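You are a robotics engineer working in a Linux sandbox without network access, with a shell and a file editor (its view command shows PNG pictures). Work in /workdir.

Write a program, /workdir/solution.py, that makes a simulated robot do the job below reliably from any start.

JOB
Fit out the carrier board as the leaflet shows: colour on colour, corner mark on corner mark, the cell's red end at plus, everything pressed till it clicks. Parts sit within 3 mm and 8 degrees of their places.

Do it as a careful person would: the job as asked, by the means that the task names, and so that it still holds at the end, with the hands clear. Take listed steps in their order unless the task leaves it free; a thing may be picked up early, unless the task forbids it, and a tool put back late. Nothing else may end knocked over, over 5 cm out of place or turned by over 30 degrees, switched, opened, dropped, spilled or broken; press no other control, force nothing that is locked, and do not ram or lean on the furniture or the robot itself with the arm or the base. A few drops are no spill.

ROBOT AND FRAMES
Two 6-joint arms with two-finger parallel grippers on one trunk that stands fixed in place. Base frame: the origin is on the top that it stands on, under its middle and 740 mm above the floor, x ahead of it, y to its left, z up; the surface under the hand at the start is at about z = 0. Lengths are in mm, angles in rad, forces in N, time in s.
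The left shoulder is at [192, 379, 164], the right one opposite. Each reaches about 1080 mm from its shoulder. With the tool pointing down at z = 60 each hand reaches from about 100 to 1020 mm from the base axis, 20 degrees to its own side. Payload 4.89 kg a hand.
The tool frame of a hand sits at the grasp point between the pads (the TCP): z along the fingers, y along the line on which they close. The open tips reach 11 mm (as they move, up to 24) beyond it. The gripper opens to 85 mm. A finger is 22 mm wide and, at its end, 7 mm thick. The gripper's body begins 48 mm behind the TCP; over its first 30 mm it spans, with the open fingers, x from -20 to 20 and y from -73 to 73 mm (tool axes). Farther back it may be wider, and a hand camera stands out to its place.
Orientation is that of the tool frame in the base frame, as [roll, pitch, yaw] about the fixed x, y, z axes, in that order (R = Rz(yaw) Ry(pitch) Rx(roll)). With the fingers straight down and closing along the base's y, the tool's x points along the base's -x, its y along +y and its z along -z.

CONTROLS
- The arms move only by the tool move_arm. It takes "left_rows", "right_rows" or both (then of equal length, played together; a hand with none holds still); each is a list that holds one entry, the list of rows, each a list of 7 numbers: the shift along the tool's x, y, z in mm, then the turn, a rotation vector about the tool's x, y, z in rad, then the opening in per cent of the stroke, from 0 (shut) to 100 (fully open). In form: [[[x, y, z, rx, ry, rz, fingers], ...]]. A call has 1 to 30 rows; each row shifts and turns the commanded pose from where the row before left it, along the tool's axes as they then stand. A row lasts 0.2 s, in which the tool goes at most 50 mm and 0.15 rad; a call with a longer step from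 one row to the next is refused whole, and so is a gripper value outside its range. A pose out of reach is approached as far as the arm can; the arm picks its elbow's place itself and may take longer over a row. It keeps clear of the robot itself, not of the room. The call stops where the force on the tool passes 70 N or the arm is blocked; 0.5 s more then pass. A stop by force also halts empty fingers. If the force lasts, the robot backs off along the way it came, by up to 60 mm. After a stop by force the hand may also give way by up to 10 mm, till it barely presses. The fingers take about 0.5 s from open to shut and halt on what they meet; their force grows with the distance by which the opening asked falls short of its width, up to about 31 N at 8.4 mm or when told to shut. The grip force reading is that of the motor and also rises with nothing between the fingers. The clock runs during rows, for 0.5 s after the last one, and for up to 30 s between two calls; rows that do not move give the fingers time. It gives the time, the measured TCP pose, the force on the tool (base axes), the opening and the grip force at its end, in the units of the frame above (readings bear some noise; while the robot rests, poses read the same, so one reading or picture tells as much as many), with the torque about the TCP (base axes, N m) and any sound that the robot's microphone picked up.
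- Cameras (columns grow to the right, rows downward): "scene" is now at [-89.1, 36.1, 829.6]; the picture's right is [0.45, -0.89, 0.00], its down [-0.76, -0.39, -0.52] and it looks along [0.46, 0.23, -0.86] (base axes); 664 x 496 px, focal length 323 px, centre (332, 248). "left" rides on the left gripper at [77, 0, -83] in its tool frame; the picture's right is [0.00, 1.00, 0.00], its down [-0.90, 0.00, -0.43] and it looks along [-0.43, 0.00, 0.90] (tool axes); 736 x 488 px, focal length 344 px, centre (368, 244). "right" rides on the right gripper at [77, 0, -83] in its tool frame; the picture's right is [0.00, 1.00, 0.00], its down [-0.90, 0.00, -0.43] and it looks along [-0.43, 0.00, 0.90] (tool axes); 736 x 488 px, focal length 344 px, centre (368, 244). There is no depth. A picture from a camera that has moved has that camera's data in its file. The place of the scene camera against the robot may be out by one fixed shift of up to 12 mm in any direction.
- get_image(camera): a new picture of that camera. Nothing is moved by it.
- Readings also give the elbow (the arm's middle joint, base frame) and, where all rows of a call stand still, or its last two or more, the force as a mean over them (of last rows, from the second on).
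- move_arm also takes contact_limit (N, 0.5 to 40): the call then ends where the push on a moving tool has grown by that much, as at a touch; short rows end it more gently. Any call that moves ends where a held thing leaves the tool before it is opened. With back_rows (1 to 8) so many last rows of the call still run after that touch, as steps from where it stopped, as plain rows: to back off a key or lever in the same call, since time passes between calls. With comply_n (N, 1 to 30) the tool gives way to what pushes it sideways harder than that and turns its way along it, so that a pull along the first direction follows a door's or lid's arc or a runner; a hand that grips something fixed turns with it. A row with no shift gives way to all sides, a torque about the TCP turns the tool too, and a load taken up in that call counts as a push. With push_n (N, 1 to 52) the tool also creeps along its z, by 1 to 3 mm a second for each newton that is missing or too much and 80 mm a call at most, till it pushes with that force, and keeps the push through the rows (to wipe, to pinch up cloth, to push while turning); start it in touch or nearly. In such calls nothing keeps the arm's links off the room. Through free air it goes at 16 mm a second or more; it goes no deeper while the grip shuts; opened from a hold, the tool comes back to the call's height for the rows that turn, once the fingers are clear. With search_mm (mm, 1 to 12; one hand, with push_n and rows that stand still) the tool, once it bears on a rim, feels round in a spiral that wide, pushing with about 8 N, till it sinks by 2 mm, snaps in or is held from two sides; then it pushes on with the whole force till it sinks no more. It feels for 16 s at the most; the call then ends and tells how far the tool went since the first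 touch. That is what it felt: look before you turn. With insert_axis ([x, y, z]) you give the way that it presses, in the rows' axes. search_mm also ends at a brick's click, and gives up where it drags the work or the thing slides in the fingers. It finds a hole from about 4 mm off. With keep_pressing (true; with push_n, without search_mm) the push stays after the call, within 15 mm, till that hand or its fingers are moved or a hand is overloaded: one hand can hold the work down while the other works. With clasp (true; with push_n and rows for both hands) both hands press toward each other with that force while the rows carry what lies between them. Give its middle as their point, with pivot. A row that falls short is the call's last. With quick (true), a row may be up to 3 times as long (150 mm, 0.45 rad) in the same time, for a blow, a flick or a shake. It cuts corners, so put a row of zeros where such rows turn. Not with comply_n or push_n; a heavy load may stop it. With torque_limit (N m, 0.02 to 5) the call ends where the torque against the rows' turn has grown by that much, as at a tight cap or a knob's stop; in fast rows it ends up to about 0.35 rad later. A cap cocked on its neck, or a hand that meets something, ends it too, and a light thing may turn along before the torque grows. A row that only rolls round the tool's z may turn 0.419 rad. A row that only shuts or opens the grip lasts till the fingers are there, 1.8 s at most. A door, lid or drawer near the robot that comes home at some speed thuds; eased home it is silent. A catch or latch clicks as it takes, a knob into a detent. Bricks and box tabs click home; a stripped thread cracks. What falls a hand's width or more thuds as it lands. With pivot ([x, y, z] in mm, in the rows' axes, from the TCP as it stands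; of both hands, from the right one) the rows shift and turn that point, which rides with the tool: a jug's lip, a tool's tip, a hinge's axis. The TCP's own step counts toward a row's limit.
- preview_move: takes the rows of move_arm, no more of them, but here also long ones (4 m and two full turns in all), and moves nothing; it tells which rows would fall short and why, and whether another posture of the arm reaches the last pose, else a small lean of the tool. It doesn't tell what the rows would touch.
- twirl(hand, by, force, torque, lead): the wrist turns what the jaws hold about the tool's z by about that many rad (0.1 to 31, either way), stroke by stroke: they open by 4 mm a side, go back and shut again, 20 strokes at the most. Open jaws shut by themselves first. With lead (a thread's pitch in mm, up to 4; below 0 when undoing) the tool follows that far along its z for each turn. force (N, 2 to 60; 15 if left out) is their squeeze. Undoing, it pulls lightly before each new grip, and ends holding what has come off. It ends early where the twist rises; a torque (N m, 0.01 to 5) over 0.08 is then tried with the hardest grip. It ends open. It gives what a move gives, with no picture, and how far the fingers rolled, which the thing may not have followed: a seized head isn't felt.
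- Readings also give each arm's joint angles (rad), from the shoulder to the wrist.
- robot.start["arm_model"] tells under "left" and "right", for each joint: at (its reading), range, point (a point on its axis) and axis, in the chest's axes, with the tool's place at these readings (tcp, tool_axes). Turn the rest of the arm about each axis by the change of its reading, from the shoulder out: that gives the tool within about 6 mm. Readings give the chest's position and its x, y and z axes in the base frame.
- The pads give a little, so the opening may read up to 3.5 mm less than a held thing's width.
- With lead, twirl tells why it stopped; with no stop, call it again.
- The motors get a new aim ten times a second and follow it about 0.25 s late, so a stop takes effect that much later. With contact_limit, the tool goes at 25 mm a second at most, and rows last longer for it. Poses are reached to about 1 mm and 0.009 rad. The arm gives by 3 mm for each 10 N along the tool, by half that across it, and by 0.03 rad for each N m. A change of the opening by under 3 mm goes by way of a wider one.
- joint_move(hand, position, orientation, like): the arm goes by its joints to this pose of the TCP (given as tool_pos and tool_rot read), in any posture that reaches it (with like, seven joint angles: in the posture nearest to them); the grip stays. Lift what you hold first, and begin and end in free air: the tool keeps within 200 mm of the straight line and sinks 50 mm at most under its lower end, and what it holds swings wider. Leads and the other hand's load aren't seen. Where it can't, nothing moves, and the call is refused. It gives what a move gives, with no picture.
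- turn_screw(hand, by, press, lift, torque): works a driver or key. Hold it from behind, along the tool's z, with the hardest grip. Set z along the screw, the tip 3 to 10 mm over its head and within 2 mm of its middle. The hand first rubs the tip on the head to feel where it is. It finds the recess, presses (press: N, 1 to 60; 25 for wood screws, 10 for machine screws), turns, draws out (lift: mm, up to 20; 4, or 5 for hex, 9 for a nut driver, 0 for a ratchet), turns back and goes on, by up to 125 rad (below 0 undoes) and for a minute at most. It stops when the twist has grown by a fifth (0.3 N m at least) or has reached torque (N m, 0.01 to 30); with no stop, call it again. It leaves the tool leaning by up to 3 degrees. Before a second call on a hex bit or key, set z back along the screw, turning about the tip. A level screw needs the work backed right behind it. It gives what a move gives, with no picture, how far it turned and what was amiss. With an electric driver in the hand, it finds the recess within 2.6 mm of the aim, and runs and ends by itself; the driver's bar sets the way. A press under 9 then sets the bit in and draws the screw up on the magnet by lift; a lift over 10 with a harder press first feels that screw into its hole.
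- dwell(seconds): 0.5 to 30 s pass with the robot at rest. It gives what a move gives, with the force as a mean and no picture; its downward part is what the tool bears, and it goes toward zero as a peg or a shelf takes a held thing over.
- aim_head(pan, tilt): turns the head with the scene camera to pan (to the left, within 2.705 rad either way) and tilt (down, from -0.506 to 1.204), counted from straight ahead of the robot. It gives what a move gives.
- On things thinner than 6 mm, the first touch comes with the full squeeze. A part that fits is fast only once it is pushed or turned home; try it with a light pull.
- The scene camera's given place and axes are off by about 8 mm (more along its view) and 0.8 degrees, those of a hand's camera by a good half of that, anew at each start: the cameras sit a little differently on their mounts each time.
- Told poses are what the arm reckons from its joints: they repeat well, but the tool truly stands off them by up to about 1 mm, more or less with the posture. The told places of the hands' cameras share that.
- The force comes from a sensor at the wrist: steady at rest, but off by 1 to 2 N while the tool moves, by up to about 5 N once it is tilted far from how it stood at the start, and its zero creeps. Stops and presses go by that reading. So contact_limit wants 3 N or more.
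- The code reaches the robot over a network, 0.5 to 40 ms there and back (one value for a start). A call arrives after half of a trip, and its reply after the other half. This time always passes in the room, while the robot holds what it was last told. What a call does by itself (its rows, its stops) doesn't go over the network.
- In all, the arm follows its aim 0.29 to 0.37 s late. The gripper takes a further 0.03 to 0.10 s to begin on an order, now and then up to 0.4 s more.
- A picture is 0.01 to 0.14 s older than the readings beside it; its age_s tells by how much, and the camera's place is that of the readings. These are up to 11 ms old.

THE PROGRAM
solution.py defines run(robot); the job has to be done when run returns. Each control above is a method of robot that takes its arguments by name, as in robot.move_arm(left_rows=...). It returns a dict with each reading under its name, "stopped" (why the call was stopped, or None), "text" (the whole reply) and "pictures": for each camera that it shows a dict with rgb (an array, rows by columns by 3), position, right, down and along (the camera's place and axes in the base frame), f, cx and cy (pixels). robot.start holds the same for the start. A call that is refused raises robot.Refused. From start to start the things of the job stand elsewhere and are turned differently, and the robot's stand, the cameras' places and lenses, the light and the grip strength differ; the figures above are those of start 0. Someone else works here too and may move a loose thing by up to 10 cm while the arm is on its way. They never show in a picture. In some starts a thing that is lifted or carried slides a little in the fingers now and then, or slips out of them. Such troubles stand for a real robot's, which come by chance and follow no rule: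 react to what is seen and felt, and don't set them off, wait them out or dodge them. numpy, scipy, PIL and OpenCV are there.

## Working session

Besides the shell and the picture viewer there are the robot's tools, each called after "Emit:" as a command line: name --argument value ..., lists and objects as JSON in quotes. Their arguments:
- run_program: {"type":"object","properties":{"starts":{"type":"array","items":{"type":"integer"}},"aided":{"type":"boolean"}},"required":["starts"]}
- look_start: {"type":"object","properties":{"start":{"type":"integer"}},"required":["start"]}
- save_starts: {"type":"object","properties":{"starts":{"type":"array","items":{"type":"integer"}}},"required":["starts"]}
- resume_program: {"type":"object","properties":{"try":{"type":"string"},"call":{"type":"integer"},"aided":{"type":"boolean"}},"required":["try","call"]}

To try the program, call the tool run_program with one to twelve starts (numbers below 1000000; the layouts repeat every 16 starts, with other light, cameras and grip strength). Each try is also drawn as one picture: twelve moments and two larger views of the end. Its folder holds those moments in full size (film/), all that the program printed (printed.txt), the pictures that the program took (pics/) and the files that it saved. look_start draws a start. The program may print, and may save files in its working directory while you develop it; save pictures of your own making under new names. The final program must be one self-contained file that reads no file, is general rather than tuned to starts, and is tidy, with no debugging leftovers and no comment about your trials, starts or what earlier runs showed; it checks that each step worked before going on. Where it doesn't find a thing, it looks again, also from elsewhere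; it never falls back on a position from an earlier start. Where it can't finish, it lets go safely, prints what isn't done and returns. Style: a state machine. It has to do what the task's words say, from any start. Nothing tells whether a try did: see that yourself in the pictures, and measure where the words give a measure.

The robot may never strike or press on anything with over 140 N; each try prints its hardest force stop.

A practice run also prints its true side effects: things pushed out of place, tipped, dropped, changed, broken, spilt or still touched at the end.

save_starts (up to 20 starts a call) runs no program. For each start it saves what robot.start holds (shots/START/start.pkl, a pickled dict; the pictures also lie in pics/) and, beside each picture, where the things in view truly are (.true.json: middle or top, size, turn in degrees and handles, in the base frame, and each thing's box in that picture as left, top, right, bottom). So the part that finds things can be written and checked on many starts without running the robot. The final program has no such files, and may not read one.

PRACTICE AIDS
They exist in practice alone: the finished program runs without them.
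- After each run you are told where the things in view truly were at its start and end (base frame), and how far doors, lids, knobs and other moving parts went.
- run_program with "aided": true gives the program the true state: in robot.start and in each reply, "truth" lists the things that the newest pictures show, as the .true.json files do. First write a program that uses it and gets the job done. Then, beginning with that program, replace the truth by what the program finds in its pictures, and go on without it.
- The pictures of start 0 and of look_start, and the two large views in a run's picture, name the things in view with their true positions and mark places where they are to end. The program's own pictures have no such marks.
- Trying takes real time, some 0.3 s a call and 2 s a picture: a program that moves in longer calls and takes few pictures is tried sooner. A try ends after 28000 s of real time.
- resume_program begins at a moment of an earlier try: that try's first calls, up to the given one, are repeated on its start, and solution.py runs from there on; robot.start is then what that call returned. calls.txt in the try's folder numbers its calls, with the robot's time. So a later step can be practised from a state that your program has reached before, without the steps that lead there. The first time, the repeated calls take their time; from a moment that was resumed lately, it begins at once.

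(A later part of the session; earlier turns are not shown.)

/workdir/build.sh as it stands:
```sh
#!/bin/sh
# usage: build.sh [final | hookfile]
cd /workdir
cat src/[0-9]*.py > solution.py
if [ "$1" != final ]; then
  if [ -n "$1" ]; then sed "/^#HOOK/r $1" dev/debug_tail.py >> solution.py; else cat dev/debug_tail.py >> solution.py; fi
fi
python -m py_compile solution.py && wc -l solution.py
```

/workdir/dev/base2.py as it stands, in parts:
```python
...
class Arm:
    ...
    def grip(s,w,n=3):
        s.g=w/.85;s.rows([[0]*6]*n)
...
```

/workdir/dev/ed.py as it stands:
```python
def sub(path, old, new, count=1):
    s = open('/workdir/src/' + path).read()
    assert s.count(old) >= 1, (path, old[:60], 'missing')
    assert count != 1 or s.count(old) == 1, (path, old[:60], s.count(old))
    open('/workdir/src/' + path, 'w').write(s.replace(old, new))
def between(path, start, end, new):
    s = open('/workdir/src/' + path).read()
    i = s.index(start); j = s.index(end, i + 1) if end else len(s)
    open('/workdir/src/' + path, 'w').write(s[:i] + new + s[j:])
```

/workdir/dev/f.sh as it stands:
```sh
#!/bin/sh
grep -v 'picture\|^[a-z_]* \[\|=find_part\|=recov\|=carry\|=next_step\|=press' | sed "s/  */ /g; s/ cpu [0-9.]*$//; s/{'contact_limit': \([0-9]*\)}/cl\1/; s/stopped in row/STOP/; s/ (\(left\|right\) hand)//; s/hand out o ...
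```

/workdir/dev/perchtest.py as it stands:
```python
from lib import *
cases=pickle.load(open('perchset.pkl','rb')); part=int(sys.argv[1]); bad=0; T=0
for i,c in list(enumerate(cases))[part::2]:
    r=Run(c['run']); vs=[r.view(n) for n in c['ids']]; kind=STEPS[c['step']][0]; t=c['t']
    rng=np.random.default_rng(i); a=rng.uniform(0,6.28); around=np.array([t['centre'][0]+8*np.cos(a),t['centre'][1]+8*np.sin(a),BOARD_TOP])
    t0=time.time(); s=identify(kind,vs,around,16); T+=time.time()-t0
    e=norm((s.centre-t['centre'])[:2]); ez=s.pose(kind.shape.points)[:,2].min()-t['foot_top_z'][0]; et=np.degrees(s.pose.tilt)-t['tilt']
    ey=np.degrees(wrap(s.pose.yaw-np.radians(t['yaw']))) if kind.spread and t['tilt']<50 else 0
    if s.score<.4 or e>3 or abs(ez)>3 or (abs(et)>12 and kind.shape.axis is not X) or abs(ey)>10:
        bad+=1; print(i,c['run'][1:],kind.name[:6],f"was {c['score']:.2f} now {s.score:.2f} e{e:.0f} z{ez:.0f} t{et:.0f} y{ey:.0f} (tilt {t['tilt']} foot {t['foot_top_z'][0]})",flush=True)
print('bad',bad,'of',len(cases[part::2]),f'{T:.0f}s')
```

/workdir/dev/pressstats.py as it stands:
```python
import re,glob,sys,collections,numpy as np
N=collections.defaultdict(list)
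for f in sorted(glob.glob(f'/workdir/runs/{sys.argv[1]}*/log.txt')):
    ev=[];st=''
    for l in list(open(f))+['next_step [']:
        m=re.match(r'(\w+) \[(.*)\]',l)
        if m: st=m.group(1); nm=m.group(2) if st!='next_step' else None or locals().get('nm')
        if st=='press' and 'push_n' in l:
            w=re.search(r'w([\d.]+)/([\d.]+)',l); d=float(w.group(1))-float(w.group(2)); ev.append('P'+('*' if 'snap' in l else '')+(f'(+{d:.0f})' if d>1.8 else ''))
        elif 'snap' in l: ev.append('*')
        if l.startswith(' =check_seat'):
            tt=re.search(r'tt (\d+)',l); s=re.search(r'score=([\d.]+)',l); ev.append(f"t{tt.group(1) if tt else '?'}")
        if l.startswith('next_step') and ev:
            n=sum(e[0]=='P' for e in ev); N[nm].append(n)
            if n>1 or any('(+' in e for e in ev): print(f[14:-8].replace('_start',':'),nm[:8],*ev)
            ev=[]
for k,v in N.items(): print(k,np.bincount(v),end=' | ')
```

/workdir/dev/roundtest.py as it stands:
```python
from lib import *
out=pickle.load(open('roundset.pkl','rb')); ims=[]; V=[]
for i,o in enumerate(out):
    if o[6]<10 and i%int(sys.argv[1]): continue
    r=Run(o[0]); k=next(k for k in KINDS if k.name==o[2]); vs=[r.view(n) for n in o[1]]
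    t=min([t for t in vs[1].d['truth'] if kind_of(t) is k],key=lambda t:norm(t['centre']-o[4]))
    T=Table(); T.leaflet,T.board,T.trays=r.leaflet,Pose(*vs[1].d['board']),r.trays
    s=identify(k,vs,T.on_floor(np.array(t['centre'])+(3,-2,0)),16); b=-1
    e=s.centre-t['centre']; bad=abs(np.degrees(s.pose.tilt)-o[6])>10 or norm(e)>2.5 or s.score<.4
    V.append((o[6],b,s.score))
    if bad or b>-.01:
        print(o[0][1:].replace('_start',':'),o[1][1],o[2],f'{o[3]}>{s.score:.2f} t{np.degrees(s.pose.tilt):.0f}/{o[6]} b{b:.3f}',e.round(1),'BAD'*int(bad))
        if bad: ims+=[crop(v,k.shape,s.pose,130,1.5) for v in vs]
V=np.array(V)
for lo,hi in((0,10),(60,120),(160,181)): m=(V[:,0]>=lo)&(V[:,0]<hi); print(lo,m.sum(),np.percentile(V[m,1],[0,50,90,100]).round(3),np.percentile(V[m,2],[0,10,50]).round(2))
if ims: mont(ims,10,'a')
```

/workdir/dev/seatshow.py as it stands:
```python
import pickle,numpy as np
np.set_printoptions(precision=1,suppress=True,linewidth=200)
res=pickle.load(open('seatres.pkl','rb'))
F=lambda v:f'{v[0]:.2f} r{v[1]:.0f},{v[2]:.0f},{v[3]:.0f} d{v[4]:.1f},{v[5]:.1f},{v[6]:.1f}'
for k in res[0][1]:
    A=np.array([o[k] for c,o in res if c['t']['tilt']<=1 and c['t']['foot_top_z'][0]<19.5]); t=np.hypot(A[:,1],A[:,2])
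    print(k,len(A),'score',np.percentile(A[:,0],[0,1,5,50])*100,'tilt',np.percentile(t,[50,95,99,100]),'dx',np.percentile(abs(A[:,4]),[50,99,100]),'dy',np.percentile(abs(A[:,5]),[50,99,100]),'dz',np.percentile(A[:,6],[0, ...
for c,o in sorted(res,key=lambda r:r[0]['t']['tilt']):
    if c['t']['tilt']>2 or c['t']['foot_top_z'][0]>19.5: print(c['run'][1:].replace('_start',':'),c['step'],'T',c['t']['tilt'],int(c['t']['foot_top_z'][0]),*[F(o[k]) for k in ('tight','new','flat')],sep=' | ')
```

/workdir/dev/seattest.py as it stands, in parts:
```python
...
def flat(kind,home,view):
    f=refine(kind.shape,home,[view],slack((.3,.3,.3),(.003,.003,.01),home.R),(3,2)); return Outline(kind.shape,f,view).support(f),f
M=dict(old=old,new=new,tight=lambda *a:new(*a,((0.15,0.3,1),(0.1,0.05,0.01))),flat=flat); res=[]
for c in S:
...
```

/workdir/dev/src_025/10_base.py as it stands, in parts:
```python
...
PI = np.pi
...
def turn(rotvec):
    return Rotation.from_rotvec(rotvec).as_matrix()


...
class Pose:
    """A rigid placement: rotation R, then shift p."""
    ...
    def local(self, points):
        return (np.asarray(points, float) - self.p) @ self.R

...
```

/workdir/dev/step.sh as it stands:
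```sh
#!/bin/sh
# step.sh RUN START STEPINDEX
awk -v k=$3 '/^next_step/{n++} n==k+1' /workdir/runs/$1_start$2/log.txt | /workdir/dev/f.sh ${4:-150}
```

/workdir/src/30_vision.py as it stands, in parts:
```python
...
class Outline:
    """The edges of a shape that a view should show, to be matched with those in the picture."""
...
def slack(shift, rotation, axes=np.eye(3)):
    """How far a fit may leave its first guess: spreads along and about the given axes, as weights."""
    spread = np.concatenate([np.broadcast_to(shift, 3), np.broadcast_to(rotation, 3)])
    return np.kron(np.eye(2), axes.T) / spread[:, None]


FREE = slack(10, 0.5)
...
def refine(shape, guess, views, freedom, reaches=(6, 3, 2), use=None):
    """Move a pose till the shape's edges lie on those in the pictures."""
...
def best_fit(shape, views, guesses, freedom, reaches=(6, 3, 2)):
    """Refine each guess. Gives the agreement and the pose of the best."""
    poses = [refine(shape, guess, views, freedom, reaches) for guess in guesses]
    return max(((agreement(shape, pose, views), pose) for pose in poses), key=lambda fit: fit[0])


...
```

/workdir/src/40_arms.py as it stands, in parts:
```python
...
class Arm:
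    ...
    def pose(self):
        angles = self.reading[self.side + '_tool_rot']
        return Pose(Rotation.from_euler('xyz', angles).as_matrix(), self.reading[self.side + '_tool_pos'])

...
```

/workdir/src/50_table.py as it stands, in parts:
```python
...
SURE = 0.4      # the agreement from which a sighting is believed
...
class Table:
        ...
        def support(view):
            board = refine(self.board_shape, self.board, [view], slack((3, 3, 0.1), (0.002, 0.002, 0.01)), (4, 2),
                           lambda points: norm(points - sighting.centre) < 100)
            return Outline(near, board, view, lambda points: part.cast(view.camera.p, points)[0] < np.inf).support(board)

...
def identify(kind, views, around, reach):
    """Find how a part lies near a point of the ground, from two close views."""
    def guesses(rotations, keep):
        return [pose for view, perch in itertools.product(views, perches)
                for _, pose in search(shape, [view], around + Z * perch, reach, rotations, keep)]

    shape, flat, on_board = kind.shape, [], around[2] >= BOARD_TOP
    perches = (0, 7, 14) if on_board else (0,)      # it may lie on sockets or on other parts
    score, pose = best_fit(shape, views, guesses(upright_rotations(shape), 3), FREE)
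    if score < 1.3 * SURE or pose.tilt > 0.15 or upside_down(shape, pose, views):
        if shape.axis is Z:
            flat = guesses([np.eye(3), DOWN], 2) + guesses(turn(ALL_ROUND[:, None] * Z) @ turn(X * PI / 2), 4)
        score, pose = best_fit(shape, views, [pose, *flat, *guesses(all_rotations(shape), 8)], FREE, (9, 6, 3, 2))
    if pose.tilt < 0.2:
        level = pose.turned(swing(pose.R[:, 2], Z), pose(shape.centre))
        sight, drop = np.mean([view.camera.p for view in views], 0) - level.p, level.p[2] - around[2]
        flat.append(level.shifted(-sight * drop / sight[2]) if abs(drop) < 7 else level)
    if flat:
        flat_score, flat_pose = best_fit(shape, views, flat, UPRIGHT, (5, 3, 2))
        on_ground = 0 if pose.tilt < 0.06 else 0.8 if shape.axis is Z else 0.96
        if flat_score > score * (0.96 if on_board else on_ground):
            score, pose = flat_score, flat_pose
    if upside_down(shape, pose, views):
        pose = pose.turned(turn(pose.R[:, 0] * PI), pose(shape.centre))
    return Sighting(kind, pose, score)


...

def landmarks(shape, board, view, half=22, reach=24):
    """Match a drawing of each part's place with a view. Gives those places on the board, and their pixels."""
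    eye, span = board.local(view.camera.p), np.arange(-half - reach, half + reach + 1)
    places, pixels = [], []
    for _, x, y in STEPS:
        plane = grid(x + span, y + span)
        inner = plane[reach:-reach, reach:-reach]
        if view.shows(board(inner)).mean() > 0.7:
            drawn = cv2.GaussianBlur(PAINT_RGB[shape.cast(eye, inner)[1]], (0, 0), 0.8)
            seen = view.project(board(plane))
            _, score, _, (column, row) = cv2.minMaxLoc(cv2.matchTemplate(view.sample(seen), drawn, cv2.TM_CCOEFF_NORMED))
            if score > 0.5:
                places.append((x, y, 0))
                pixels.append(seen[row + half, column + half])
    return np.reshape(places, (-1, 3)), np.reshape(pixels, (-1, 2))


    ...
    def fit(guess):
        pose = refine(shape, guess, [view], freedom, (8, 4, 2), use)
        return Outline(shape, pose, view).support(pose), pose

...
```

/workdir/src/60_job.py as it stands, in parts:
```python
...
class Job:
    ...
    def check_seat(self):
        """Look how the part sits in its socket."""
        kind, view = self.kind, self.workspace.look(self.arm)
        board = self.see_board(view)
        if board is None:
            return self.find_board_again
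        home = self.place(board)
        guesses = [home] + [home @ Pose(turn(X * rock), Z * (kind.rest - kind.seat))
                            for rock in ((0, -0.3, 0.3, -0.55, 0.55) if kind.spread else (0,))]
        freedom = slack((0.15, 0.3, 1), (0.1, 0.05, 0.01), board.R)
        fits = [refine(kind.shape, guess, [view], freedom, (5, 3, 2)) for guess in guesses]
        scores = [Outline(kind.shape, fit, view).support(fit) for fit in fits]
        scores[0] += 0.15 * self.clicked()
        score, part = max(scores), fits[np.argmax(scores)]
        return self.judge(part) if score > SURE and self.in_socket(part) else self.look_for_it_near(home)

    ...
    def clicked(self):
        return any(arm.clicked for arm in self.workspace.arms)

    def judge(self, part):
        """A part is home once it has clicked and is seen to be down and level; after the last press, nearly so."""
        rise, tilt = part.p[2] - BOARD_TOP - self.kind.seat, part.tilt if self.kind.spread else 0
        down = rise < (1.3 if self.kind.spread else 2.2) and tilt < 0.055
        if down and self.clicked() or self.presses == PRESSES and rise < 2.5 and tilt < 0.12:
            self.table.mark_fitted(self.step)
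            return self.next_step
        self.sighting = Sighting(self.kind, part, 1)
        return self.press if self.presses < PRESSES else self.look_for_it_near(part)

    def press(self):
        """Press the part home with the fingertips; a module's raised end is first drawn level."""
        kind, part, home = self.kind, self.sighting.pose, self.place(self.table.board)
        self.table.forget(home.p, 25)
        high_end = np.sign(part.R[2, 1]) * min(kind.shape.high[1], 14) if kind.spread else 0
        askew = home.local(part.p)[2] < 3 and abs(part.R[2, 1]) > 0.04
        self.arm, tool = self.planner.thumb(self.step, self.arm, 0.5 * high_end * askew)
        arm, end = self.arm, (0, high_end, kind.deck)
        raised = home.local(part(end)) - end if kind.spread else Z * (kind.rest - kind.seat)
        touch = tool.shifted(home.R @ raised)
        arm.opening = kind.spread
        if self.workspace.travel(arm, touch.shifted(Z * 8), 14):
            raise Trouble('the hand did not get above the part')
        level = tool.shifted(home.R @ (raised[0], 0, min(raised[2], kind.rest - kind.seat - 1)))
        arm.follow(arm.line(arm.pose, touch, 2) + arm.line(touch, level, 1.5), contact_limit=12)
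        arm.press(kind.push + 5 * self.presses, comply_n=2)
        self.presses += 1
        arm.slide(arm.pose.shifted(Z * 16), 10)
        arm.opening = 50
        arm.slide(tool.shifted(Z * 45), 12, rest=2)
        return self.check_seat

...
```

```bash
cd /workdir/dev; python - <<'E'
from ed import *
between('60_job.py', "        guesses = [home] + [home @ Pose(turn(X * rock)", "        return self.judge(part) if score > SURE", """        score, part = seating(kind, home, view, self.clicked())
""")
sub('50_table.py', "def landmarks(", '''def seating(kind, home, view, clicked):
    """How a part sits in its socket: its outline's support, and its pose. A module may sit askew, high or low."""
    low, high = [home], [home @ Pose(p=Z * (kind.rest - kind.seat))]
    if kind.spread:
        low += [home @ Pose(turn(0.17 * axis), Z * 1.5) for axis in (X, -X, Y, -Y)]
        high += [high[0] @ Pose(turn(X * rock)) for rock in (-0.3, 0.3, -0.55, 0.55)]
    freedom, fits = slack((0.2, 0.35, 1), (0.1, 0.06, 0.015), home.R), []
    for guess, bonus in zip(low + high, [0.15] + [0.1] * (len(low) - 1) + [0] * len(high)):
        part = refine(kind.shape, guess, [view], freedom, (5, 3, 2))
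        fits.append((Outline(kind.shape, part, view).support(part) + bonus * clicked, part))
    return max(fits, key=lambda fit: fit[0])


def landmarks(''')
sub('60_job.py', "and tilt < 0.055", "and tilt < 0.078")
sub('60_job.py', "rise < 2.5 and tilt < 0.12", "rise < 2.5 and tilt < 0.11")
sub('60_job.py', "raised = home.local(part(end)) - end if kind.spread", "raised = (home.local(part(end)) - end) * (0.5, 1, 1) if kind.spread")
sub('60_job.py', """        arm.press(kind.push + 5 * self.presses, comply_n=2)
        self.presses += 1
""", """        arm.press(kind.push + (0 if self.clicked() else 5 * self.presses), comply_n=2)
        self.presses += 1
        if arm.width > kind.spread + 3:     # the fingers have slid off to the part's sides, and would pull it out
            arm.grip(arm.width + 4)
""")
E
sed -n '/^class Pose/,/def flat/p' ../src/10_base.py
python - <<'E'
s=open('/workdir/dev/seattest.py').read()
i=s.index('M=dict'); j=s.index('; res=[]')
open('/workdir/dev/seattest.py','w').write(s[:i]+"M=dict(tight=lambda *a:seating(*a,True),new=lambda *a:seating(*a,False),flat=flat)"+s[j:])
E
python seattest.py; python seatshow.py | cut -d'|' -f1-7 | awk 'NR<26 || /27:55 . 6/'
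```

```text
class Pose:
    """A rigid placement: rotation R, then shift p."""

    def __init__(self, R=np.eye(3), p=(0, 0, 0)):
        self.R = np.asarray(R, float)
        self.p = np.asarray(p, float)

    @staticmethod
    def flat(x, y, z, yaw=0.0):
tight 386 score [41.6 68.5 73.6 96.7] tilt [1.  2.4 4.2 9.9] dx [0.  0.2 0.3] dy [0.1 0.5 0.7] dz [-1.6 -0.4  1.   4.1]
new 386 score [30.4 57.3 61.5 81.9] tilt [ 1.   4.   5.9 16.4] dx [0.1 0.4 1. ] dy [0.2 1.1 1.2] dz [-1.9 -0.4  4.5  4.7]
flat 386 score [21.2 52.4 58.  81. ] tilt [0.  0.1 0.1 0.1] dx [0.1 0.3 0.3] dy [0.2 0.5 0.5] dz [-0.6 -0.1  0.2  0.2]
27:57 | 6 | T | 0 | 20 | 0.97 r0,0,-1 d0.0,0.3,1.0 | 0.83 r0,0,-1 d0.0,0.8,0.2 
22:35 | 1 | T | 2 | 21 | 0.88 r-2,-0,0 d0.1,0.1,2.3 | 0.73 r-2,-0,0 d0.1,0.1,2.3 
21:3 | 6 | T | 3 | 18 | 0.97 r3,1,0 d0.1,0.3,-0.2 | 0.83 r4,1,0 d0.1,0.5,-0.6 
22:17 | 7 | T | 3 | 21 | 0.89 r-3,-4,-0 d0.2,0.6,2.7 | 0.76 r-4,-4,-0 d-0.1,0.5,3.4 
22:35 | 5 | T | 3 | 18 | 1.05 r-3,2,0 d0.1,0.5,-0.4 | 0.91 r-3,2,0 d0.1,0.9,-1.4 
24:35 | 5 | T | 3 | 18 | 1.08 r-0,3,-0 d0.3,0.2,-0.8 | 0.93 r-0,3,-0 d0.3,0.7,-1.8 
27:52 | 5 | T | 3 | 19 | 0.99 r2,-3,0 d-0.1,-0.3,0.3 | 0.84 r1,-3,0 d-0.2,-1.1,-1.0 
28:52 | 5 | T | 3 | 18 | 0.98 r1,-4,0 d-0.2,-0.2,-0.7 | 0.83 r1,-4,0 d-0.2,-0.2,-0.7 
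28:54 | 5 | T | 3 | 18 | 0.97 r0,3,0 d0.2,-0.2,-0.2 | 0.82 r0,3,-0 d0.1,-0.9,-1.5 
28:59 | 8 | T | 3 | 21 | 0.95 r1,-1,0 d-0.1,-0.5,2.1 | 0.81 r0,-1,0 d-0.0,-1.0,1.3 
22:42 | 1 | T | 4 | 21 | 0.73 r-3,-0,-1 d-0.2,0.1,2.0 | 0.63 r1,-1,-1 d-0.1,-0.1,5.8 
24:49 | 7 | T | 4 | 21 | 0.90 r0,-5,-0 d0.1,-0.1,2.2 | 0.75 r0,-4,-0 d-0.9,-0.2,3.7 
24:50 | 1 | T | 4 | 21 | 0.78 r3,1,-0 d0.0,0.2,5.7 | 0.78 r3,1,-0 d0.0,0.2,5.7 
27:55 | 1 | T | 4 | 20 | 0.79 r-4,0,0 d-0.0,0.2,1.7 | 0.65 r-7,0,-0 d-0.0,1.2,1.6 
28:58 | 5 | T | 4 | 21 | 1.06 r-2,-3,1 d-0.2,0.8,1.7 | 0.91 r-2,-3,0 d-0.2,1.1,0.9 
24:52 | 5 | T | 5 | 18 | 0.95 r0,-6,0 d-0.3,-0.2,-0.4 | 0.80 r0,-6,0 d-0.3,-0.2,-0.4 
21:10 | 5 | T | 6 | 19 | 0.96 r-3,5,-0 d0.7,0.4,1.0 | 0.84 r-3,4,-0 d1.0,0.0,1.8 
28:56 | 2 | T | 6 | 18 | 0.91 r-1,-7,-0 d-0.6,-0.4,0.8 | 0.76 r-1,-7,-0 d-0.6,0.3,2.2 
22:21 | 5 | T | 7 | 19 | 0.94 r4,-8,-0 d-0.6,0.6,1.2 | 0.81 r3,-7,0 d-1.0,0.2,2.1 
22:35 | 5 | T | 7 | 18 | 1.11 r7,1,0 d0.1,-0.3,-1.0 | 0.96 r7,1,0 d0.1,-0.3,-1.0 
24:35 | 5 | T | 8 | 18 | 1.04 r-1,6,-1 d0.8,0.5,0.3 | 0.93 r-2,5,-1 d1.2,0.2,1.4 
22:21 | 1 | T | 9 | 21 | 0.53 r-9,0,0 d-0.1,1.6,6.0 | 0.53 r-9,0,0 d-0.1,1.6,6.0 
27:55 | 6 | T | 12 | 18 | 0.83 r12,0,0 d0.0,-0.8,0.4 | 0.73 r12,0,0 d0.0,-0.8,0.4 
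```

```bash
cd /workdir/dev; python - <<'E'
from ed import *
sub('50_table.py', """FREE, (9, 6, 3, 2))
""", """FREE, (9, 6, 3, 2))
        score, pose = best_fit(shape, views, [pose, pose @ Pose.flat(0, 0, 0, PI)], FREE, (3, 2))
""")
E
(python perchtest.py 0 > /tmp/l0 2>&1 &) ; python perchtest.py 1; sleep 25; cat /tmp/l0; python roundtest.py 3 2>&1 | tail -8 | cut -c1-200; sed -n '/def check_seat/,/def in_socket/p' ../src/60_job.py
```

```text
27 24_start60 green  was 0.54 now 0.55 e1 z0 t14 y0 (tilt 141 foot 21.0)
63 28_start58 knob was 0.65 now 0.65 e0 z3 t1 y0 (tilt 89 foot 15.0)
bad 2 of 36 100s
52 28_start51 knob was 0.64 now 0.63 e1 z4 t1 y0 (tilt 89 foot 15.0)
70 28_start60 clock was 0.58 now 0.58 e1 z3 t-1 y1 (tilt 49 foot 15.0)
bad 2 of 36 112s
0 80 [-1. -1. -1. -1.] [0.5  0.62 0.7 ]
60 21 [-1. -1. -1. -1.] [0.44 0.46 0.54]
160 33 [-1. -1. -1. -1.] [0.57 0.63 0.74]
    def check_seat(self):
        """Look how the part sits in its socket."""
        kind, view = self.kind, self.workspace.look(self.arm)
        board = self.see_board(view)
        if board is None:
            return self.find_board_again
        home = self.place(board)
        score, part = seating(kind, home, view, self.clicked())
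        return self.judge(part) if score > SURE and self.in_socket(part) else self.look_for_it_near(home)

    def in_socket(self, part):
```

```bash
cd /workdir; ./build.sh && timeout 300 python dev/mock.py 14 2>&1 | tail -3 | cut -c1-200
```

```text
2188 solution.py
[112] find_board: the board is not to be seen
[158] find_board: the board is not to be seen
fitted 0 calls 158 sim 0.0 real 75 cpu 86
```

Emit:
run_program --starts '[54,64,65,66,67,77,78,79]' --aided true

```text
start 54: the program ran to its end; ended at 1058 s after 643 calls; force stops 0; side effects: none; picture: runs/029_start54/film.png
truly, at the start (base frame, mm): green carrier board middle [352.0, 21.0, 18.0], turned 95.0 degrees; teal radio module middle [212.0, 211.0, 7.0], turned -160.0 degrees; black processor module middle [411.0, 250.0, 11.0], turned -102.0 degrees; purple motion sensor module middle [331.0, 250.0, 10.0], turned 55.0 degrees; red pulse sensor module middle [523.0, 353.0, 8.0], turned 100.0 degrees; white charging module middle [291.0, 489.0, 7.0], turned -118.0 degrees; yellow clock module middle [419.0, 427.0, 11.0], turned 37.0 degrees; orange vibration module middle [213.0, 281.0, 7.0], turned -165.0 degrees; grey buzzer module middle [506.0, 119.0, 10.0], turned 2.0 degrees; green terminal block middle [322.0, -325.0, 14.0], turned 82.0 degrees; green terminal block middle [385.0, -206.0, 14.0], turned 142.0 degrees; knurled silver knob middle [529.0, -255.0, 8.0], turned -173.0 degrees; knurled silver knob middle [357.0, -364.0, 12.0], turned 93.0 degrees; red button cap middle [517.0, -97.0, 5.0], turned 147.0 degrees; blue lithium cell middle [465.0, -198.0, 11.0], turned 169.0 degrees; test board leaflet middle [657.0, -64.0, 133.0], turned -91.0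 degrees
truly, at the end (base frame, mm): green carrier board middle [352.0, 21.0, 18.0], turned 95.0 degrees; teal radio module middle [309.0, -89.0, 25.0], turned 95.0 degrees; black processor module middle [307.0, -35.0, 25.0], turned 95.0 degrees; blue display module middle [299.0, 29.0, 25.0], turned 94.0 degrees; purple motion sensor module middle [295.0, 86.0, 24.0], turned 95.0 degrees; red pulse sensor module middle [291.0, 132.0, 25.0], turned 95.0 degrees; white charging module middle [367.0, -84.0, 25.0], turned 95.0 degrees; yellow clock module middle [355.0, 51.0, 25.0], turned 95.0 degrees; orange vibration module middle [352.0, 95.0, 25.0], turned 95.0 degrees; grey buzzer module middle [349.0, 137.0, 28.0], turned 95.0 degrees; knurled silver knob middle [413.0, 32.0, 33.0], turned -132.0 degrees; knurled silver knob middle [416.0, -6.0, 33.0], turned 158.0 degrees; yellow button cap middle [408.0, 94.0, 28.0], turned -160.0 degrees; blue button cap middle [406.0, 120.0, 28.0], turned 169.0 degrees; green button cap middle [404.0, 146.0, 28.0], turned -97.0 degrees; blue lithium cell middle [361.0, -16.0, 29.0], turned 95.0 degrees
[100] The processor slipped out of the fingers.
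[118] The processor slipped out of the fingers.
fitted 18 calls 643 sim 1057.6 real 1006 cpu 183

start 64: the program ran to its end; ended at 926 s after 584 calls; force stops 0; side effects: none; picture: runs/029_start64/film.png
truly, at the start (base frame, mm): green carrier board middle [502.0, 318.0, 18.0], turned -135.0 degrees; teal radio module middle [423.0, 443.0, 7.0], turned -24.0 degrees; black processor module middle [780.0, 579.0, 11.0], turned 92.0 degrees; blue display module middle [819.0, 710.0, 7.0], turned -167.0 degrees; purple motion sensor module middle [476.0, 678.0, 6.0], turned -157.0 degrees; white charging module middle [644.0, 591.0, 11.0], turned 45.0 degrees; yellow clock module middle [891.0, 351.0, 7.0], turned 5.0 degrees; orange vibration module middle [729.0, 654.0, 11.0], turned -25.0 degrees; grey buzzer module middle [446.0, 541.0, 10.0], turned -162.0 degrees; green terminal block middle [187.0, -59.0, 10.0], turned -123.0 degrees; green terminal block middle [314.0, 41.0, 14.0], turned -71.0 degrees; knurled silver knob middle [23.0, 180.0, 8.0], turned 44.0 degrees; knurled silver knob middle [273.0, -29.0, 12.0], turned 26.0 degrees; red button cap middle [570.0, 199.0, 5.0], turned -73.0 degrees; blue button cap middle [499.0, 143.0, 5.0], turned -173.0 degrees; blue lithium cell middle [249.0, 23.0, 11.0], turned 53.0 degrees
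truly, at the end (base frame, mm): green carrier board middle [502.0, 318.0, 18.0], turned -135.0 degrees; teal radio module middle [614.0, 357.0, 25.0], turned -135.0 degrees; black processor module middle [574.0, 320.0, 25.0], turned -135.0 degrees; blue display module middle [531.0, 273.0, 25.0], turned -136.0 degrees; purple motion sensor module middle [490.0, 232.0, 24.0], turned -135.0 degrees; red pulse sensor module middle [457.0, 200.0, 25.0], turned -135.0 degrees; white charging module middle [573.0, 397.0, 25.0], turned -135.0 degrees; yellow clock module middle [477.0, 301.0, 25.0], turned -135.0 degrees; orange vibration module middle [446.0, 270.0, 25.0], turned -135.0 degrees; grey buzzer module middle [416.0, 241.0, 28.0], turned -134.0 degrees; green terminal block middle [512.0, 416.0, 29.0], turned -135.0 degrees; green terminal block middle [539.0, 443.0, 29.0], turned 45.0 degrees; knurled silver knob middle [481.0, 385.0, 33.0], turned -38.0 degrees; knurled silver knob middle [454.0, 358.0, 33.0], turned 34.0 degrees; red button cap middle [429.0, 333.0, 28.0], turned -12.0 degrees; yellow button cap middle [410.0, 314.0, 28.0], turned 167.0 degrees
fitted 18 calls 584 sim 926.4 real 936 cpu 155

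start 65: the program ran to its end; ended at 999 s after 596 calls; force stops 0; side effects: none; picture: runs/029_start65/film.png
truly, at the start (base frame, mm): green carrier board middle [382.0, -59.0, 18.0], turned -89.0 degrees; teal radio module middle [575.0, 209.0, 7.0], turned -133.0 degrees; black processor module middle [221.0, 81.0, 7.0], turned -75.0 degrees; blue display module middle [372.0, 422.0, 7.0], turned -111.0 degrees; purple motion sensor module middle [303.0, 300.0, 10.0], turned -124.0 degrees; red pulse sensor module middle [516.0, -64.0, 6.0], turned 74.0 degrees; white charging module middle [202.0, 10.0, 7.0], turned -62.0 degrees; yellow clock module middle [155.0, 210.0, 7.0], turned 116.0 degrees; orange vibration module middle [205.0, 287.0, 7.0], turned 75.0 degrees; grey buzzer module middle [333.0, 145.0, 14.0], turned 36.0 degrees; green terminal block middle [348.0, -312.0, 14.0], turned 15.0 degrees; knurled silver knob middle [322.0, -468.0, 12.0], turned 122.0 degrees; knurled silver knob middle [429.0, -363.0, 12.0], turned 142.0 degrees; yellow button cap middle [483.0, -341.0, 9.0], turned 23.0 degrees; blue button cap middle [514.0, -205.0, 5.0], turned 163.0 degrees; blue lithium cell middle [555.0, -329.0, 7.0], turned 85.0 degrees
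truly, at the end (base frame, mm): green carrier board middle [382.0, -59.0, 18.0], turned -89.0 degrees; teal radio module middle [433.0, 48.0, 25.0], turned -89.0 degrees; black processor module middle [431.0, -6.0, 25.0], turned -89.0 degrees; blue display module middle [435.0, -70.0, 25.0], turned -89.0 degrees; purple motion sensor module middle [436.0, -128.0, 24.0], turned -89.0 degrees; red pulse sensor module middle [436.0, -174.0, 25.0], turned -89.0 degrees; white charging module middle [375.0, 47.0, 25.0], turned -89.0 degrees; yellow clock module middle [377.0, -89.0, 25.0], turned -89.0 degrees; orange vibration module middle [378.0, -133.0, 25.0], turned -89.0 degrees; grey buzzer module middle [379.0, -175.0, 28.0], turned -89.0 degrees; green terminal block middle [319.0, 16.0, 29.0], turned 91.0 degrees; green terminal block middle [318.0, 54.0, 29.0], turned -89.0 degrees; knurled silver knob middle [320.0, -28.0, 33.0], turned -159.0 degrees; knurled silver knob middle [320.0, -66.0, 33.0], turned -164.0 degrees; red button cap middle [321.0, -102.0, 28.0], turned -17.0 degrees; yellow button cap middle [321.0, -128.0, 28.0], turned 55.0 degrees
fitted 18 calls 596 sim 999.2 real 961 cpu 169

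start 66: the program ran to its end; ended at 1026 s after 615 calls; force stops 0; side effects: none; picture: runs/029_start66/film.png
truly, at the start (base frame, mm): green carrier board middle [380.0, -67.0, 18.0], turned -98.0 degrees; teal radio module middle [296.0, 293.0, 11.0], turned -177.0 degrees; black processor module middle [279.0, 425.0, 7.0], turned 33.0 degrees; blue display module middle [162.0, 142.0, 7.0], turned 30.0 degrees; purple motion sensor module middle [196.0, -85.0, 6.0], turned -60.0 degrees; red pulse sensor module middle [586.0, 305.0, 6.0], turned -64.0 degrees; white charging module middle [233.0, 7.0, 7.0], turned 75.0 degrees; yellow clock module middle [266.0, 164.0, 11.0], turned 86.0 degrees; orange vibration module middle [85.0, 274.0, 7.0], turned 107.0 degrees; grey buzzer module middle [399.0, 183.0, 14.0], turned -58.0 degrees; green terminal block middle [289.0, -459.0, 14.0], turned -101.0 degrees; green terminal block middle [327.0, -266.0, 14.0], turned 47.0 degrees; knurled silver knob middle [395.0, -268.0, 12.0], turned 144.0 degrees; knurled silver knob middle [340.0, -478.0, 12.0], turned -180.0 degrees; red button cap middle [438.0, -368.0, 9.0], turned -155.0 degrees; blue lithium cell middle [486.0, -280.0, 11.0], turned 68.0 degrees
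truly, at the end (base frame, mm): green carrier board middle [380.0, -67.0, 18.0], turned -98.0 degrees; teal radio module middle [446.0, 31.0, 25.0], turned -98.0 degrees; black processor module middle [437.0, -22.0, 25.0], turned -98.0 degrees; blue display module middle [430.0, -86.0, 25.0], turned -98.0 degrees; purple motion sensor module middle [422.0, -143.0, 24.0], turned -96.0 degrees; red pulse sensor module middle [416.0, -189.0, 25.0], turned -98.0 degrees; white charging module middle [389.0, 39.0, 25.0], turned -97.0 degrees; yellow clock module middle [371.0, -96.0, 25.0], turned -97.0 degrees; orange vibration module middle [365.0, -139.0, 26.0], turned -97.0 degrees; grey buzzer module middle [359.0, -181.0, 28.0], turned -98.0 degrees; green terminal block middle [329.0, 17.0, 29.0], turned -98.0 degrees; green terminal block middle [334.0, 55.0, 29.0], turned 82.0 degrees; knurled silver knob middle [318.0, -64.0, 33.0], turned -180.0 degrees; knurled silver knob middle [323.0, -27.0, 33.0], turned -104.0 degrees; yellow button cap middle [310.0, -126.0, 28.0], turned 83.0 degrees; blue button cap middle [306.0, -151.0, 28.0], turned 22.0 degrees
[58] pick: the fingers closed to 41.3 mm on a part of 46 mm
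fitted 18 calls 615 sim 1026.5 real 965 cpu 173

start 67: the program ran to its end; ended at 1272 s after 695 calls; force stops 0; side effects: none; picture: runs/029_start67/film.png
truly, at the start (base frame, mm): green carrier board middle [316.0, 529.0, 18.0], turned -144.0 degrees; teal radio module middle [230.0, 798.0, 10.0], turned -11.0 degrees; black processor module middle [274.0, 739.0, 11.0], turned 102.0 degrees; blue display module middle [390.0, 815.0, 11.0], turned 150.0 degrees; purple motion sensor module middle [99.0, 816.0, 6.0], turned 151.0 degrees; red pulse sensor module middle [461.0, 872.0, 10.0], turned 84.0 degrees; white charging module middle [333.0, 1036.0, 7.0], turned -37.0 degrees; yellow clock module middle [484.0, 944.0, 10.0], turned 89.0 degrees; orange vibration module middle [408.0, 1008.0, 7.0], turned -79.0 degrees; grey buzzer module middle [325.0, 883.0, 14.0], turned 30.0 degrees; green terminal block middle [497.0, 228.0, 14.0], turned -115.0 degrees; green terminal block middle [520.0, 281.0, 10.0], turned 97.0 degrees; knurled silver knob middle [123.0, 172.0, 8.0], turned -141.0 degrees; knurled silver knob middle [346.0, 145.0, 12.0], turned 165.0 degrees; red button cap middle [534.0, 403.0, 5.0], turned 17.0 degrees; blue button cap middle [490.0, 162.0, 9.0], turned -73.0 degrees
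truly, at the end (base frame, mm): green carrier board middle [316.0, 529.0, 18.0], turned -144.0 degrees; teal radio module middle [432.0, 550.0, 25.0], turned -144.0 degrees; black processor module middle [387.0, 520.0, 25.0], turned -144.0 degrees; blue display module middle [337.0, 480.0, 25.0], turned -143.0 degrees; purple motion sensor module middle [290.0, 446.0, 24.0], turned -144.0 degrees; white charging module middle [398.0, 596.0, 25.0], turned -143.0 degrees; yellow clock module middle [288.0, 516.0, 25.0], turned -144.0 degrees; orange vibration module middle [253.0, 490.0, 25.0], turned -144.0 degrees; grey buzzer module middle [219.0, 465.0, 29.0], turned -143.0 degrees; green terminal block middle [340.0, 624.0, 29.0], turned -144.0 degrees; green terminal block middle [371.0, 646.0, 29.0], turned -143.0 degrees; knurled silver knob middle [274.0, 575.0, 33.0], turned -35.0 degrees; knurled silver knob middle [305.0, 598.0, 33.0], turned -107.0 degrees; red button cap middle [245.0, 554.0, 28.0], turned -153.0 degrees; yellow button cap middle [224.0, 538.0, 28.0], turned 74.0 degrees; blue button cap middle [204.0, 523.0, 28.0], turned -71.0 degrees
truly, parts that move: door lever turns from 0 (shut) to 40 (open) degrees: -0 at the start, -0 to -0 on the way, -0 at the end
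[412] pick: the fingers closed to 16.1 mm on a part of 21 mm
fitted 18 calls 695 sim 1272.3 real 1175 cpu 237

start 77: the program ran to its end; ended at 999 s after 607 calls; force stops 0; side effects: none; picture: runs/029_start77/film.png
truly, at the start (base frame, mm): green carrier board middle [312.0, 77.0, 18.0], turned -176.0 degrees; teal radio module middle [485.0, 280.0, 11.0], turned -65.0 degrees; black processor module middle [652.0, 316.0, 7.0], turned -4.0 degrees; blue display module middle [157.0, 248.0, 7.0], turned -129.0 degrees; purple motion sensor module middle [355.0, 258.0, 10.0], turned 142.0 degrees; red pulse sensor module middle [372.0, 412.0, 10.0], turned -120.0 degrees; white charging module middle [508.0, 161.0, 7.0], turned -155.0 degrees; orange vibration module middle [415.0, 311.0, 11.0], turned 85.0 degrees; grey buzzer module middle [529.0, 217.0, 10.0], turned -126.0 degrees; green terminal block middle [213.0, -261.0, 10.0], turned -6.0 degrees; green terminal block middle [406.0, -378.0, 14.0], turned -154.0 degrees; knurled silver knob middle [276.0, -90.0, 8.0], turned 124.0 degrees; knurled silver knob middle [423.0, -194.0, 12.0], turned -12.0 degrees; yellow button cap middle [507.0, -14.0, 5.0], turned -59.0 degrees; blue button cap middle [478.0, -176.0, 9.0], turned -83.0 degrees; green button cap middle [498.0, -100.0, 5.0], turned 96.0 degrees
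truly, at the end (base frame, mm): green carrier board middle [312.0, 77.0, 18.0], turned -176.0 degrees; teal radio module middle [421.0, 33.0, 25.0], turned -176.0 degrees; black processor module middle [367.0, 31.0, 25.0], turned -176.0 degrees; blue display module middle [304.0, 24.0, 25.0], turned -176.0 degrees; purple motion sensor module middle [246.0, 20.0, 24.0], turned -175.0 degrees; red pulse sensor module middle [200.0, 17.0, 25.0], turned -176.0 degrees; white charging module middle [417.0, 90.0, 25.0], turned -176.0 degrees; yellow clock module middle [282.0, 80.0, 25.0], turned -176.0 degrees; orange vibration module middle [238.0, 78.0, 25.0], turned -175.0 degrees; grey buzzer module middle [196.0, 75.0, 28.0], turned -176.0 degrees; green terminal block middle [421.0, 147.0, 29.0], turned 4.0 degrees; green terminal block middle [383.0, 144.0, 29.0], turned -176.0 degrees; knurled silver knob middle [339.0, 141.0, 33.0], turned 131.0 degrees; knurled silver knob middle [302.0, 138.0, 33.0], turned 33.0 degrees; yellow button cap middle [240.0, 134.0, 28.0], turned -34.0 degrees; blue lithium cell middle [349.0, 86.0, 29.0], turned -176.0 degrees
[209] pick: the fingers did not get down beside the part
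[222] pick: the fingers did not get down beside the part
fitted 18 calls 607 sim 998.7 real 960 cpu 165

start 78: the program ran to its end; ended at 1236 s after 659 calls; force stops 0; side effects: none; picture: runs/029_start78/film.png
truly, at the start (base frame, mm): green carrier board middle [287.0, 20.0, 18.0], turned -89.0 degrees; teal radio module middle [367.0, 429.0, 11.0], turned 174.0 degrees; black processor module middle [149.0, 140.0, 7.0], turned 5.0 degrees; blue display module middle [287.0, 391.0, 11.0], turned 52.0 degrees; purple motion sensor module middle [262.0, 241.0, 10.0], turned -118.0 degrees; red pulse sensor module middle [463.0, 264.0, 6.0], turned -51.0 degrees; yellow clock module middle [471.0, 400.0, 7.0], turned -69.0 degrees; orange vibration module middle [90.0, 204.0, 7.0], turned 98.0 degrees; grey buzzer module middle [82.0, 130.0, 10.0], turned 166.0 degrees; green terminal block middle [117.0, -144.0, 10.0], turned 161.0 degrees; knurled silver knob middle [128.0, -49.0, 8.0], turned 132.0 degrees; knurled silver knob middle [390.0, -283.0, 12.0], turned 85.0 degrees; blue button cap middle [386.0, -332.0, 9.0], turned 81.0 degrees; blue lithium cell middle [347.0, -335.0, 11.0], turned 75.0 degrees; test board leaflet middle [542.0, -42.0, 133.0], turned -88.0 degrees; module tray middle [270.0, 330.0, 6.0], turned -90.0 degrees
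truly, at the end (base frame, mm): green carrier board middle [287.0, 20.0, 18.0], turned -89.0 degrees; teal radio module middle [337.0, 127.0, 25.0], turned -89.0 degrees; black processor module middle [336.0, 73.0, 25.0], turned -89.0 degrees; blue display module middle [339.0, 9.0, 25.0], turned -88.0 degrees; purple motion sensor module middle [340.0, -49.0, 24.0], turned -88.0 degrees; red pulse sensor module middle [341.0, -95.0, 25.0], turned -89.0 degrees; white charging module middle [279.0, 126.0, 25.0], turned -89.0 degrees; yellow clock module middle [282.0, -10.0, 25.0], turned -89.0 degrees; orange vibration module middle [283.0, -54.0, 25.0], turned -89.0 degrees; grey buzzer module middle [283.0, -96.0, 28.0], turned -89.0 degrees; green terminal block middle [223.0, 95.0, 29.0], turned 91.0 degrees; green terminal block middle [223.0, 133.0, 29.0], turned 92.0 degrees; knurled silver knob middle [224.0, 51.0, 33.0], turned 148.0 degrees; knurled silver knob middle [225.0, 13.0, 33.0], turned 137.0 degrees; red button cap middle [226.0, -23.0, 28.0], turned -122.0 degrees; yellow button cap middle [226.0, -49.0, 28.0], turned 33.0 degrees
fitted 18 calls 659 sim 1236.2 real 1137 cpu 223

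start 79: the program ran to its end; ended at 1036 s after 619 calls; force stops 0; side effects: none; picture: runs/029_start79/film.png
truly, at the start (base frame, mm): green carrier board middle [380.0, -20.0, 18.0], turned -90.0 degrees; teal radio module middle [283.0, 266.0, 11.0], turned -134.0 degrees; black processor module middle [426.0, 358.0, 11.0], turned -78.0 degrees; blue display module middle [163.0, 204.0, 7.0], turned 10.0 degrees; purple motion sensor module middle [254.0, 134.0, 6.0], turned 32.0 degrees; red pulse sensor module middle [516.0, 96.0, 6.0], turned 151.0 degrees; white charging module middle [319.0, 417.0, 8.0], turned -127.0 degrees; orange vibration module middle [538.0, 315.0, 7.0], turned 95.0 degrees; grey buzzer module middle [404.0, 202.0, 14.0], turned 55.0 degrees; green terminal block middle [198.0, -109.0, 10.0], turned 9.0 degrees; knurled silver knob middle [516.0, -166.0, 8.0], turned -172.0 degrees; blue button cap middle [504.0, -73.0, 5.0], turned 46.0 degrees; blue lithium cell middle [466.0, -226.0, 11.0], turned -148.0 degrees; test board leaflet middle [651.0, -65.0, 133.0], turned -91.0 degrees; module tray middle [370.0, 280.0, 6.0], turned -90.0 degrees; knob tray middle [370.0, -320.0, 6.0], turned -90.0 degrees
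truly, at the end (base frame, mm): green carrier board middle [380.0, -20.0, 18.0], turned -90.0 degrees; teal radio module middle [432.0, 86.0, 25.0], turned -90.0 degrees; black processor module middle [430.0, 32.0, 25.0], turned -90.0 degrees; blue display module middle [432.0, -32.0, 25.0], turned -90.0 degrees; purple motion sensor module middle [432.0, -90.0, 24.0], turned -90.0 degrees; red pulse sensor module middle [432.0, -136.0, 26.0], turned -90.0 degrees; white charging module middle [374.0, 86.0, 25.0], turned -90.0 degrees; yellow clock module middle [374.0, -50.0, 25.0], turned -90.0 degrees; orange vibration module middle [374.0, -94.0, 25.0], turned -90.0 degrees; grey buzzer module middle [374.0, -136.0, 28.0], turned -90.0 degrees; green terminal block middle [318.0, 56.0, 29.0], turned 90.0 degrees; green terminal block middle [318.0, 94.0, 29.0], turned 90.0 degrees; knurled silver knob middle [318.0, 12.0, 33.0], turned -143.0 degrees; knurled silver knob middle [318.0, -26.0, 33.0], turned 27.0 degrees; yellow button cap middle [318.0, -88.0, 28.0], turned 42.0 degrees; blue button cap middle [318.0, -114.0, 28.0], turned 73.0 degrees
[285] The clock slipped out of the fingers.
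fitted 18 calls 619 sim 1035.6 real 1008 cpu 216
```

```bash
cd /workdir/dev; python pressstats.py 029; echo; ./step.sh 029 66 6 | tail -11; ./step.sh 029 79 3 | tail -10; ./step.sh 029 67 5 | tail -10; ./step.sh 027 57 6 | tail -10
```

```text
029:54 display t4 P*(+2) t0
029:54 processo t17 P t4 P* t0
029:54 motor t20 P*(+13) t0
029:65 display t20 P*(+2) t0
029:65 pulse se t18 P*(+6) t0
029:65 motion s t17 P*(+5) t0
029:65 clock t10 P*(+2) t0
029:65 charger t12 P*(+3) t0
029:66 radio t7 P*(+5) t10 P t0
029:67 pulse se t20 P*(+4) t12 P t0
029:67 motor t29 P*(+4) t6 P t11 P t0
029:77 processo t13 P*(+12) t0
029:78 display t10 P*(+3) t0
029:79 pulse se t31 P*(+4) t3
029:79 motor t9 P t25 P* t1
display [0 8] | processor [0 7 1] | radio [0 7 1] | pulse sensor [0 7 1] | motion sensor [0 8] | buzzer [0 8] | motor [0 6 1 1] | clock [0 8] | charger [0 8] | terminal block [ 4 12] | knob [16] | green cap [7 1] | blue cap [8] | yellow cap [8] | red cap [7 1] | cell [0 8] | 
 292 r n3 [ 364.4 -139.9 52.1] F [ 0.9 -0.6 -0.1] w33.9/34.0 g0 
 293 r n6 [ 364.3 -140.2 96.7] F [-0.2 -1. -0.4] w33.9/34.0 g0 
 =insert short=1.22
 =check_seat score=0.69 <[ 364.8 -139.9 24.2] y-97.9 t30.6> ERR [-0.5 -0.5 1.5] yaw 0.1 tt 34
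 296 r n14 [ 357.9 -139.8 72.2] F [ 0.3 -0.7 0.3] w13.1/13.0 g0 
 297 r n11 [ 364.2 -139.6 58.2] F [-2.5 -1.1 4.6] w13.1/13.0 g0 cl12
 298 r n6 [ 363.1 -139.9 52.7] F [-1.2 0.3 15.5] w13.1/13.0 g0 {'push_n': 28.0} heard: snap
 299 r n2 [ 362.4 -140.5 52.8] F [1.8 0.9 4.1] w13.1/13.0 g0 
 300 r n2 [ 361.2 -141.5 67.8] F [ 0.2 -1.1 -0.3] w13.1/13.0 g0 
 301 r n5 [ 364.8 -139.9 98.5] F [ 0.1 -0.7 -0.4] w49.9/50.0 g0 
 =check_seat score=0.99 <[ 364.7 -140.2 18.7] y-97.5 t0.8> ERR [-0.3 -1.1 -0.4] yaw -0.5 tt 0
 =insert short=1.15
 =check_seat score=0.69 <[ 434.2 -135.8 24.8] y-89.2 t28.3> ERR [1.4 0.4 1.6] yaw 0.8 tt 31
 157 l n14 [ 427.4 -136. 73.2] F [-0.3 -0.7 0. ] w13.2/13.0 g0 
 158 l n12 [ 433.2 -136.1 59.1] F [-3.3 -0.1 3.3] w13.2/13.0 g0 cl12
 159 l n6 [ 432. -134.7 52. ] F [-3.1 5.1 20. ] w16.5/13.0 g14 {'push_n': 28.0} heard: snap
 160 l n2 [ 430.6 -136.4 50.1] F [-0.8 -3.4 1.1] w22.1/13.0 g23 STOP 2: the held thing left the tool
 161 l n3 [ 430.3 -135.4 50.2] F [-0.9 -0.9 -0.1] w26.1/26.1 g0 
 162 l n2 [ 430.1 -134.2 66.4] F [-0.4 -0.5 0.2] w26.1/26.1 g0 
 163 l n5 [ 433. -135. 98.1] F [-0.4 0.7 -0.1] w50.2/50.0 g0 
 =check_seat score=1.01 <[ 433.8 -135.6 19.2] y-90.5 t2.7> ERR [ 1.7 0.1 -0.4] yaw -0.5 tt 3
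 256 r n30 [261.4 65.2 103.3] F [ 0.3 0.9 -1.2] w14.7/14.6 g0 
 257 r n30 [218.4 465.7 63.5] F [1.3 1.8 0.7] w15.2/14.6 g1 
 258 r n2 [218.4 465.5 63.2] F [1.1 2.1 0.2] w15.2/14.6 g1 
 259 r n5 [218.7 465.5 59.1] F [-0.1 0.6 3.1] w15.2/14.6 g1 cl12
 260 r n6 [219. 464.7 54.1] F [ 0.3 -0.3 26.7] w15.6/14.6 g4 {'push_n': 28.0} heard: snap
 261 r n2 [217.6 463.8 54.3] F [1.5 0.4 2.4] w16.7/14.6 g4 STOP 2: the held thing left the tool
 262 r n2 [217.9 463.9 62.3] F [0.8 1.1 0.9] w15.2/14.6 g0 STOP 2: the held thing left the tool
 263 r n1 [217.6 463.8 69.8] F [-0.1 0.5 -1.1] w14.7/14.6 g0 
 264 r n5 [218.4 465.9 99.8] F [-0.5 0.9 -1.6] w49.9/50.0 g0 
 =check_seat score=1.09 <[219. 464.7 18. ] y-143.2 t1.9> ERR [ 0. 0. -1.5] yaw -0.2 tt 1
 336 l n6 [374.1 58.1 99.2] F [ 1.1 -0.7 0.3] w28.0/28.0 g0 
 =insert short=1.36
 =check_seat score=0.91 <[366.5 57.8 23.7] y-89.0 t26.2> ERR [0.6 0.4 1. ] yaw 0.0 tt 27
 339 l n5 [360.4 56.5 71.5] F [0.5 0.5 0.3] w13.2/13.0 g0 
 340 l n10 [365.1 56.8 58.7] F [-2.3 -0.6 5.5] w13.2/13.0 g0 cl12
 341 l n6 [364.3 56.7 55.6] F [-2.3 -0.5 22.2] w13.2/13.0 g1 {'push_n': 28.0}
 342 l n2 [362.5 57.6 54.3] F [0.4 0. 0. ] w13.2/13.0 g0 heard: snap
 343 l n2 [362.5 57.8 70.3] F [ 0.4 -0.2 -0.1] w13.2/13.0 g0 
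 344 l n5 [366.3 57.9 97.9] F [ 0.5 -0.2 -0.4] w50.0/50.0 g0 
 =check_seat score=0.96 <[366. 57.8 19.5] y-89.8 t0.5> ERR [ 0. -0.3 -0.6] yaw 1.2 tt 0
```

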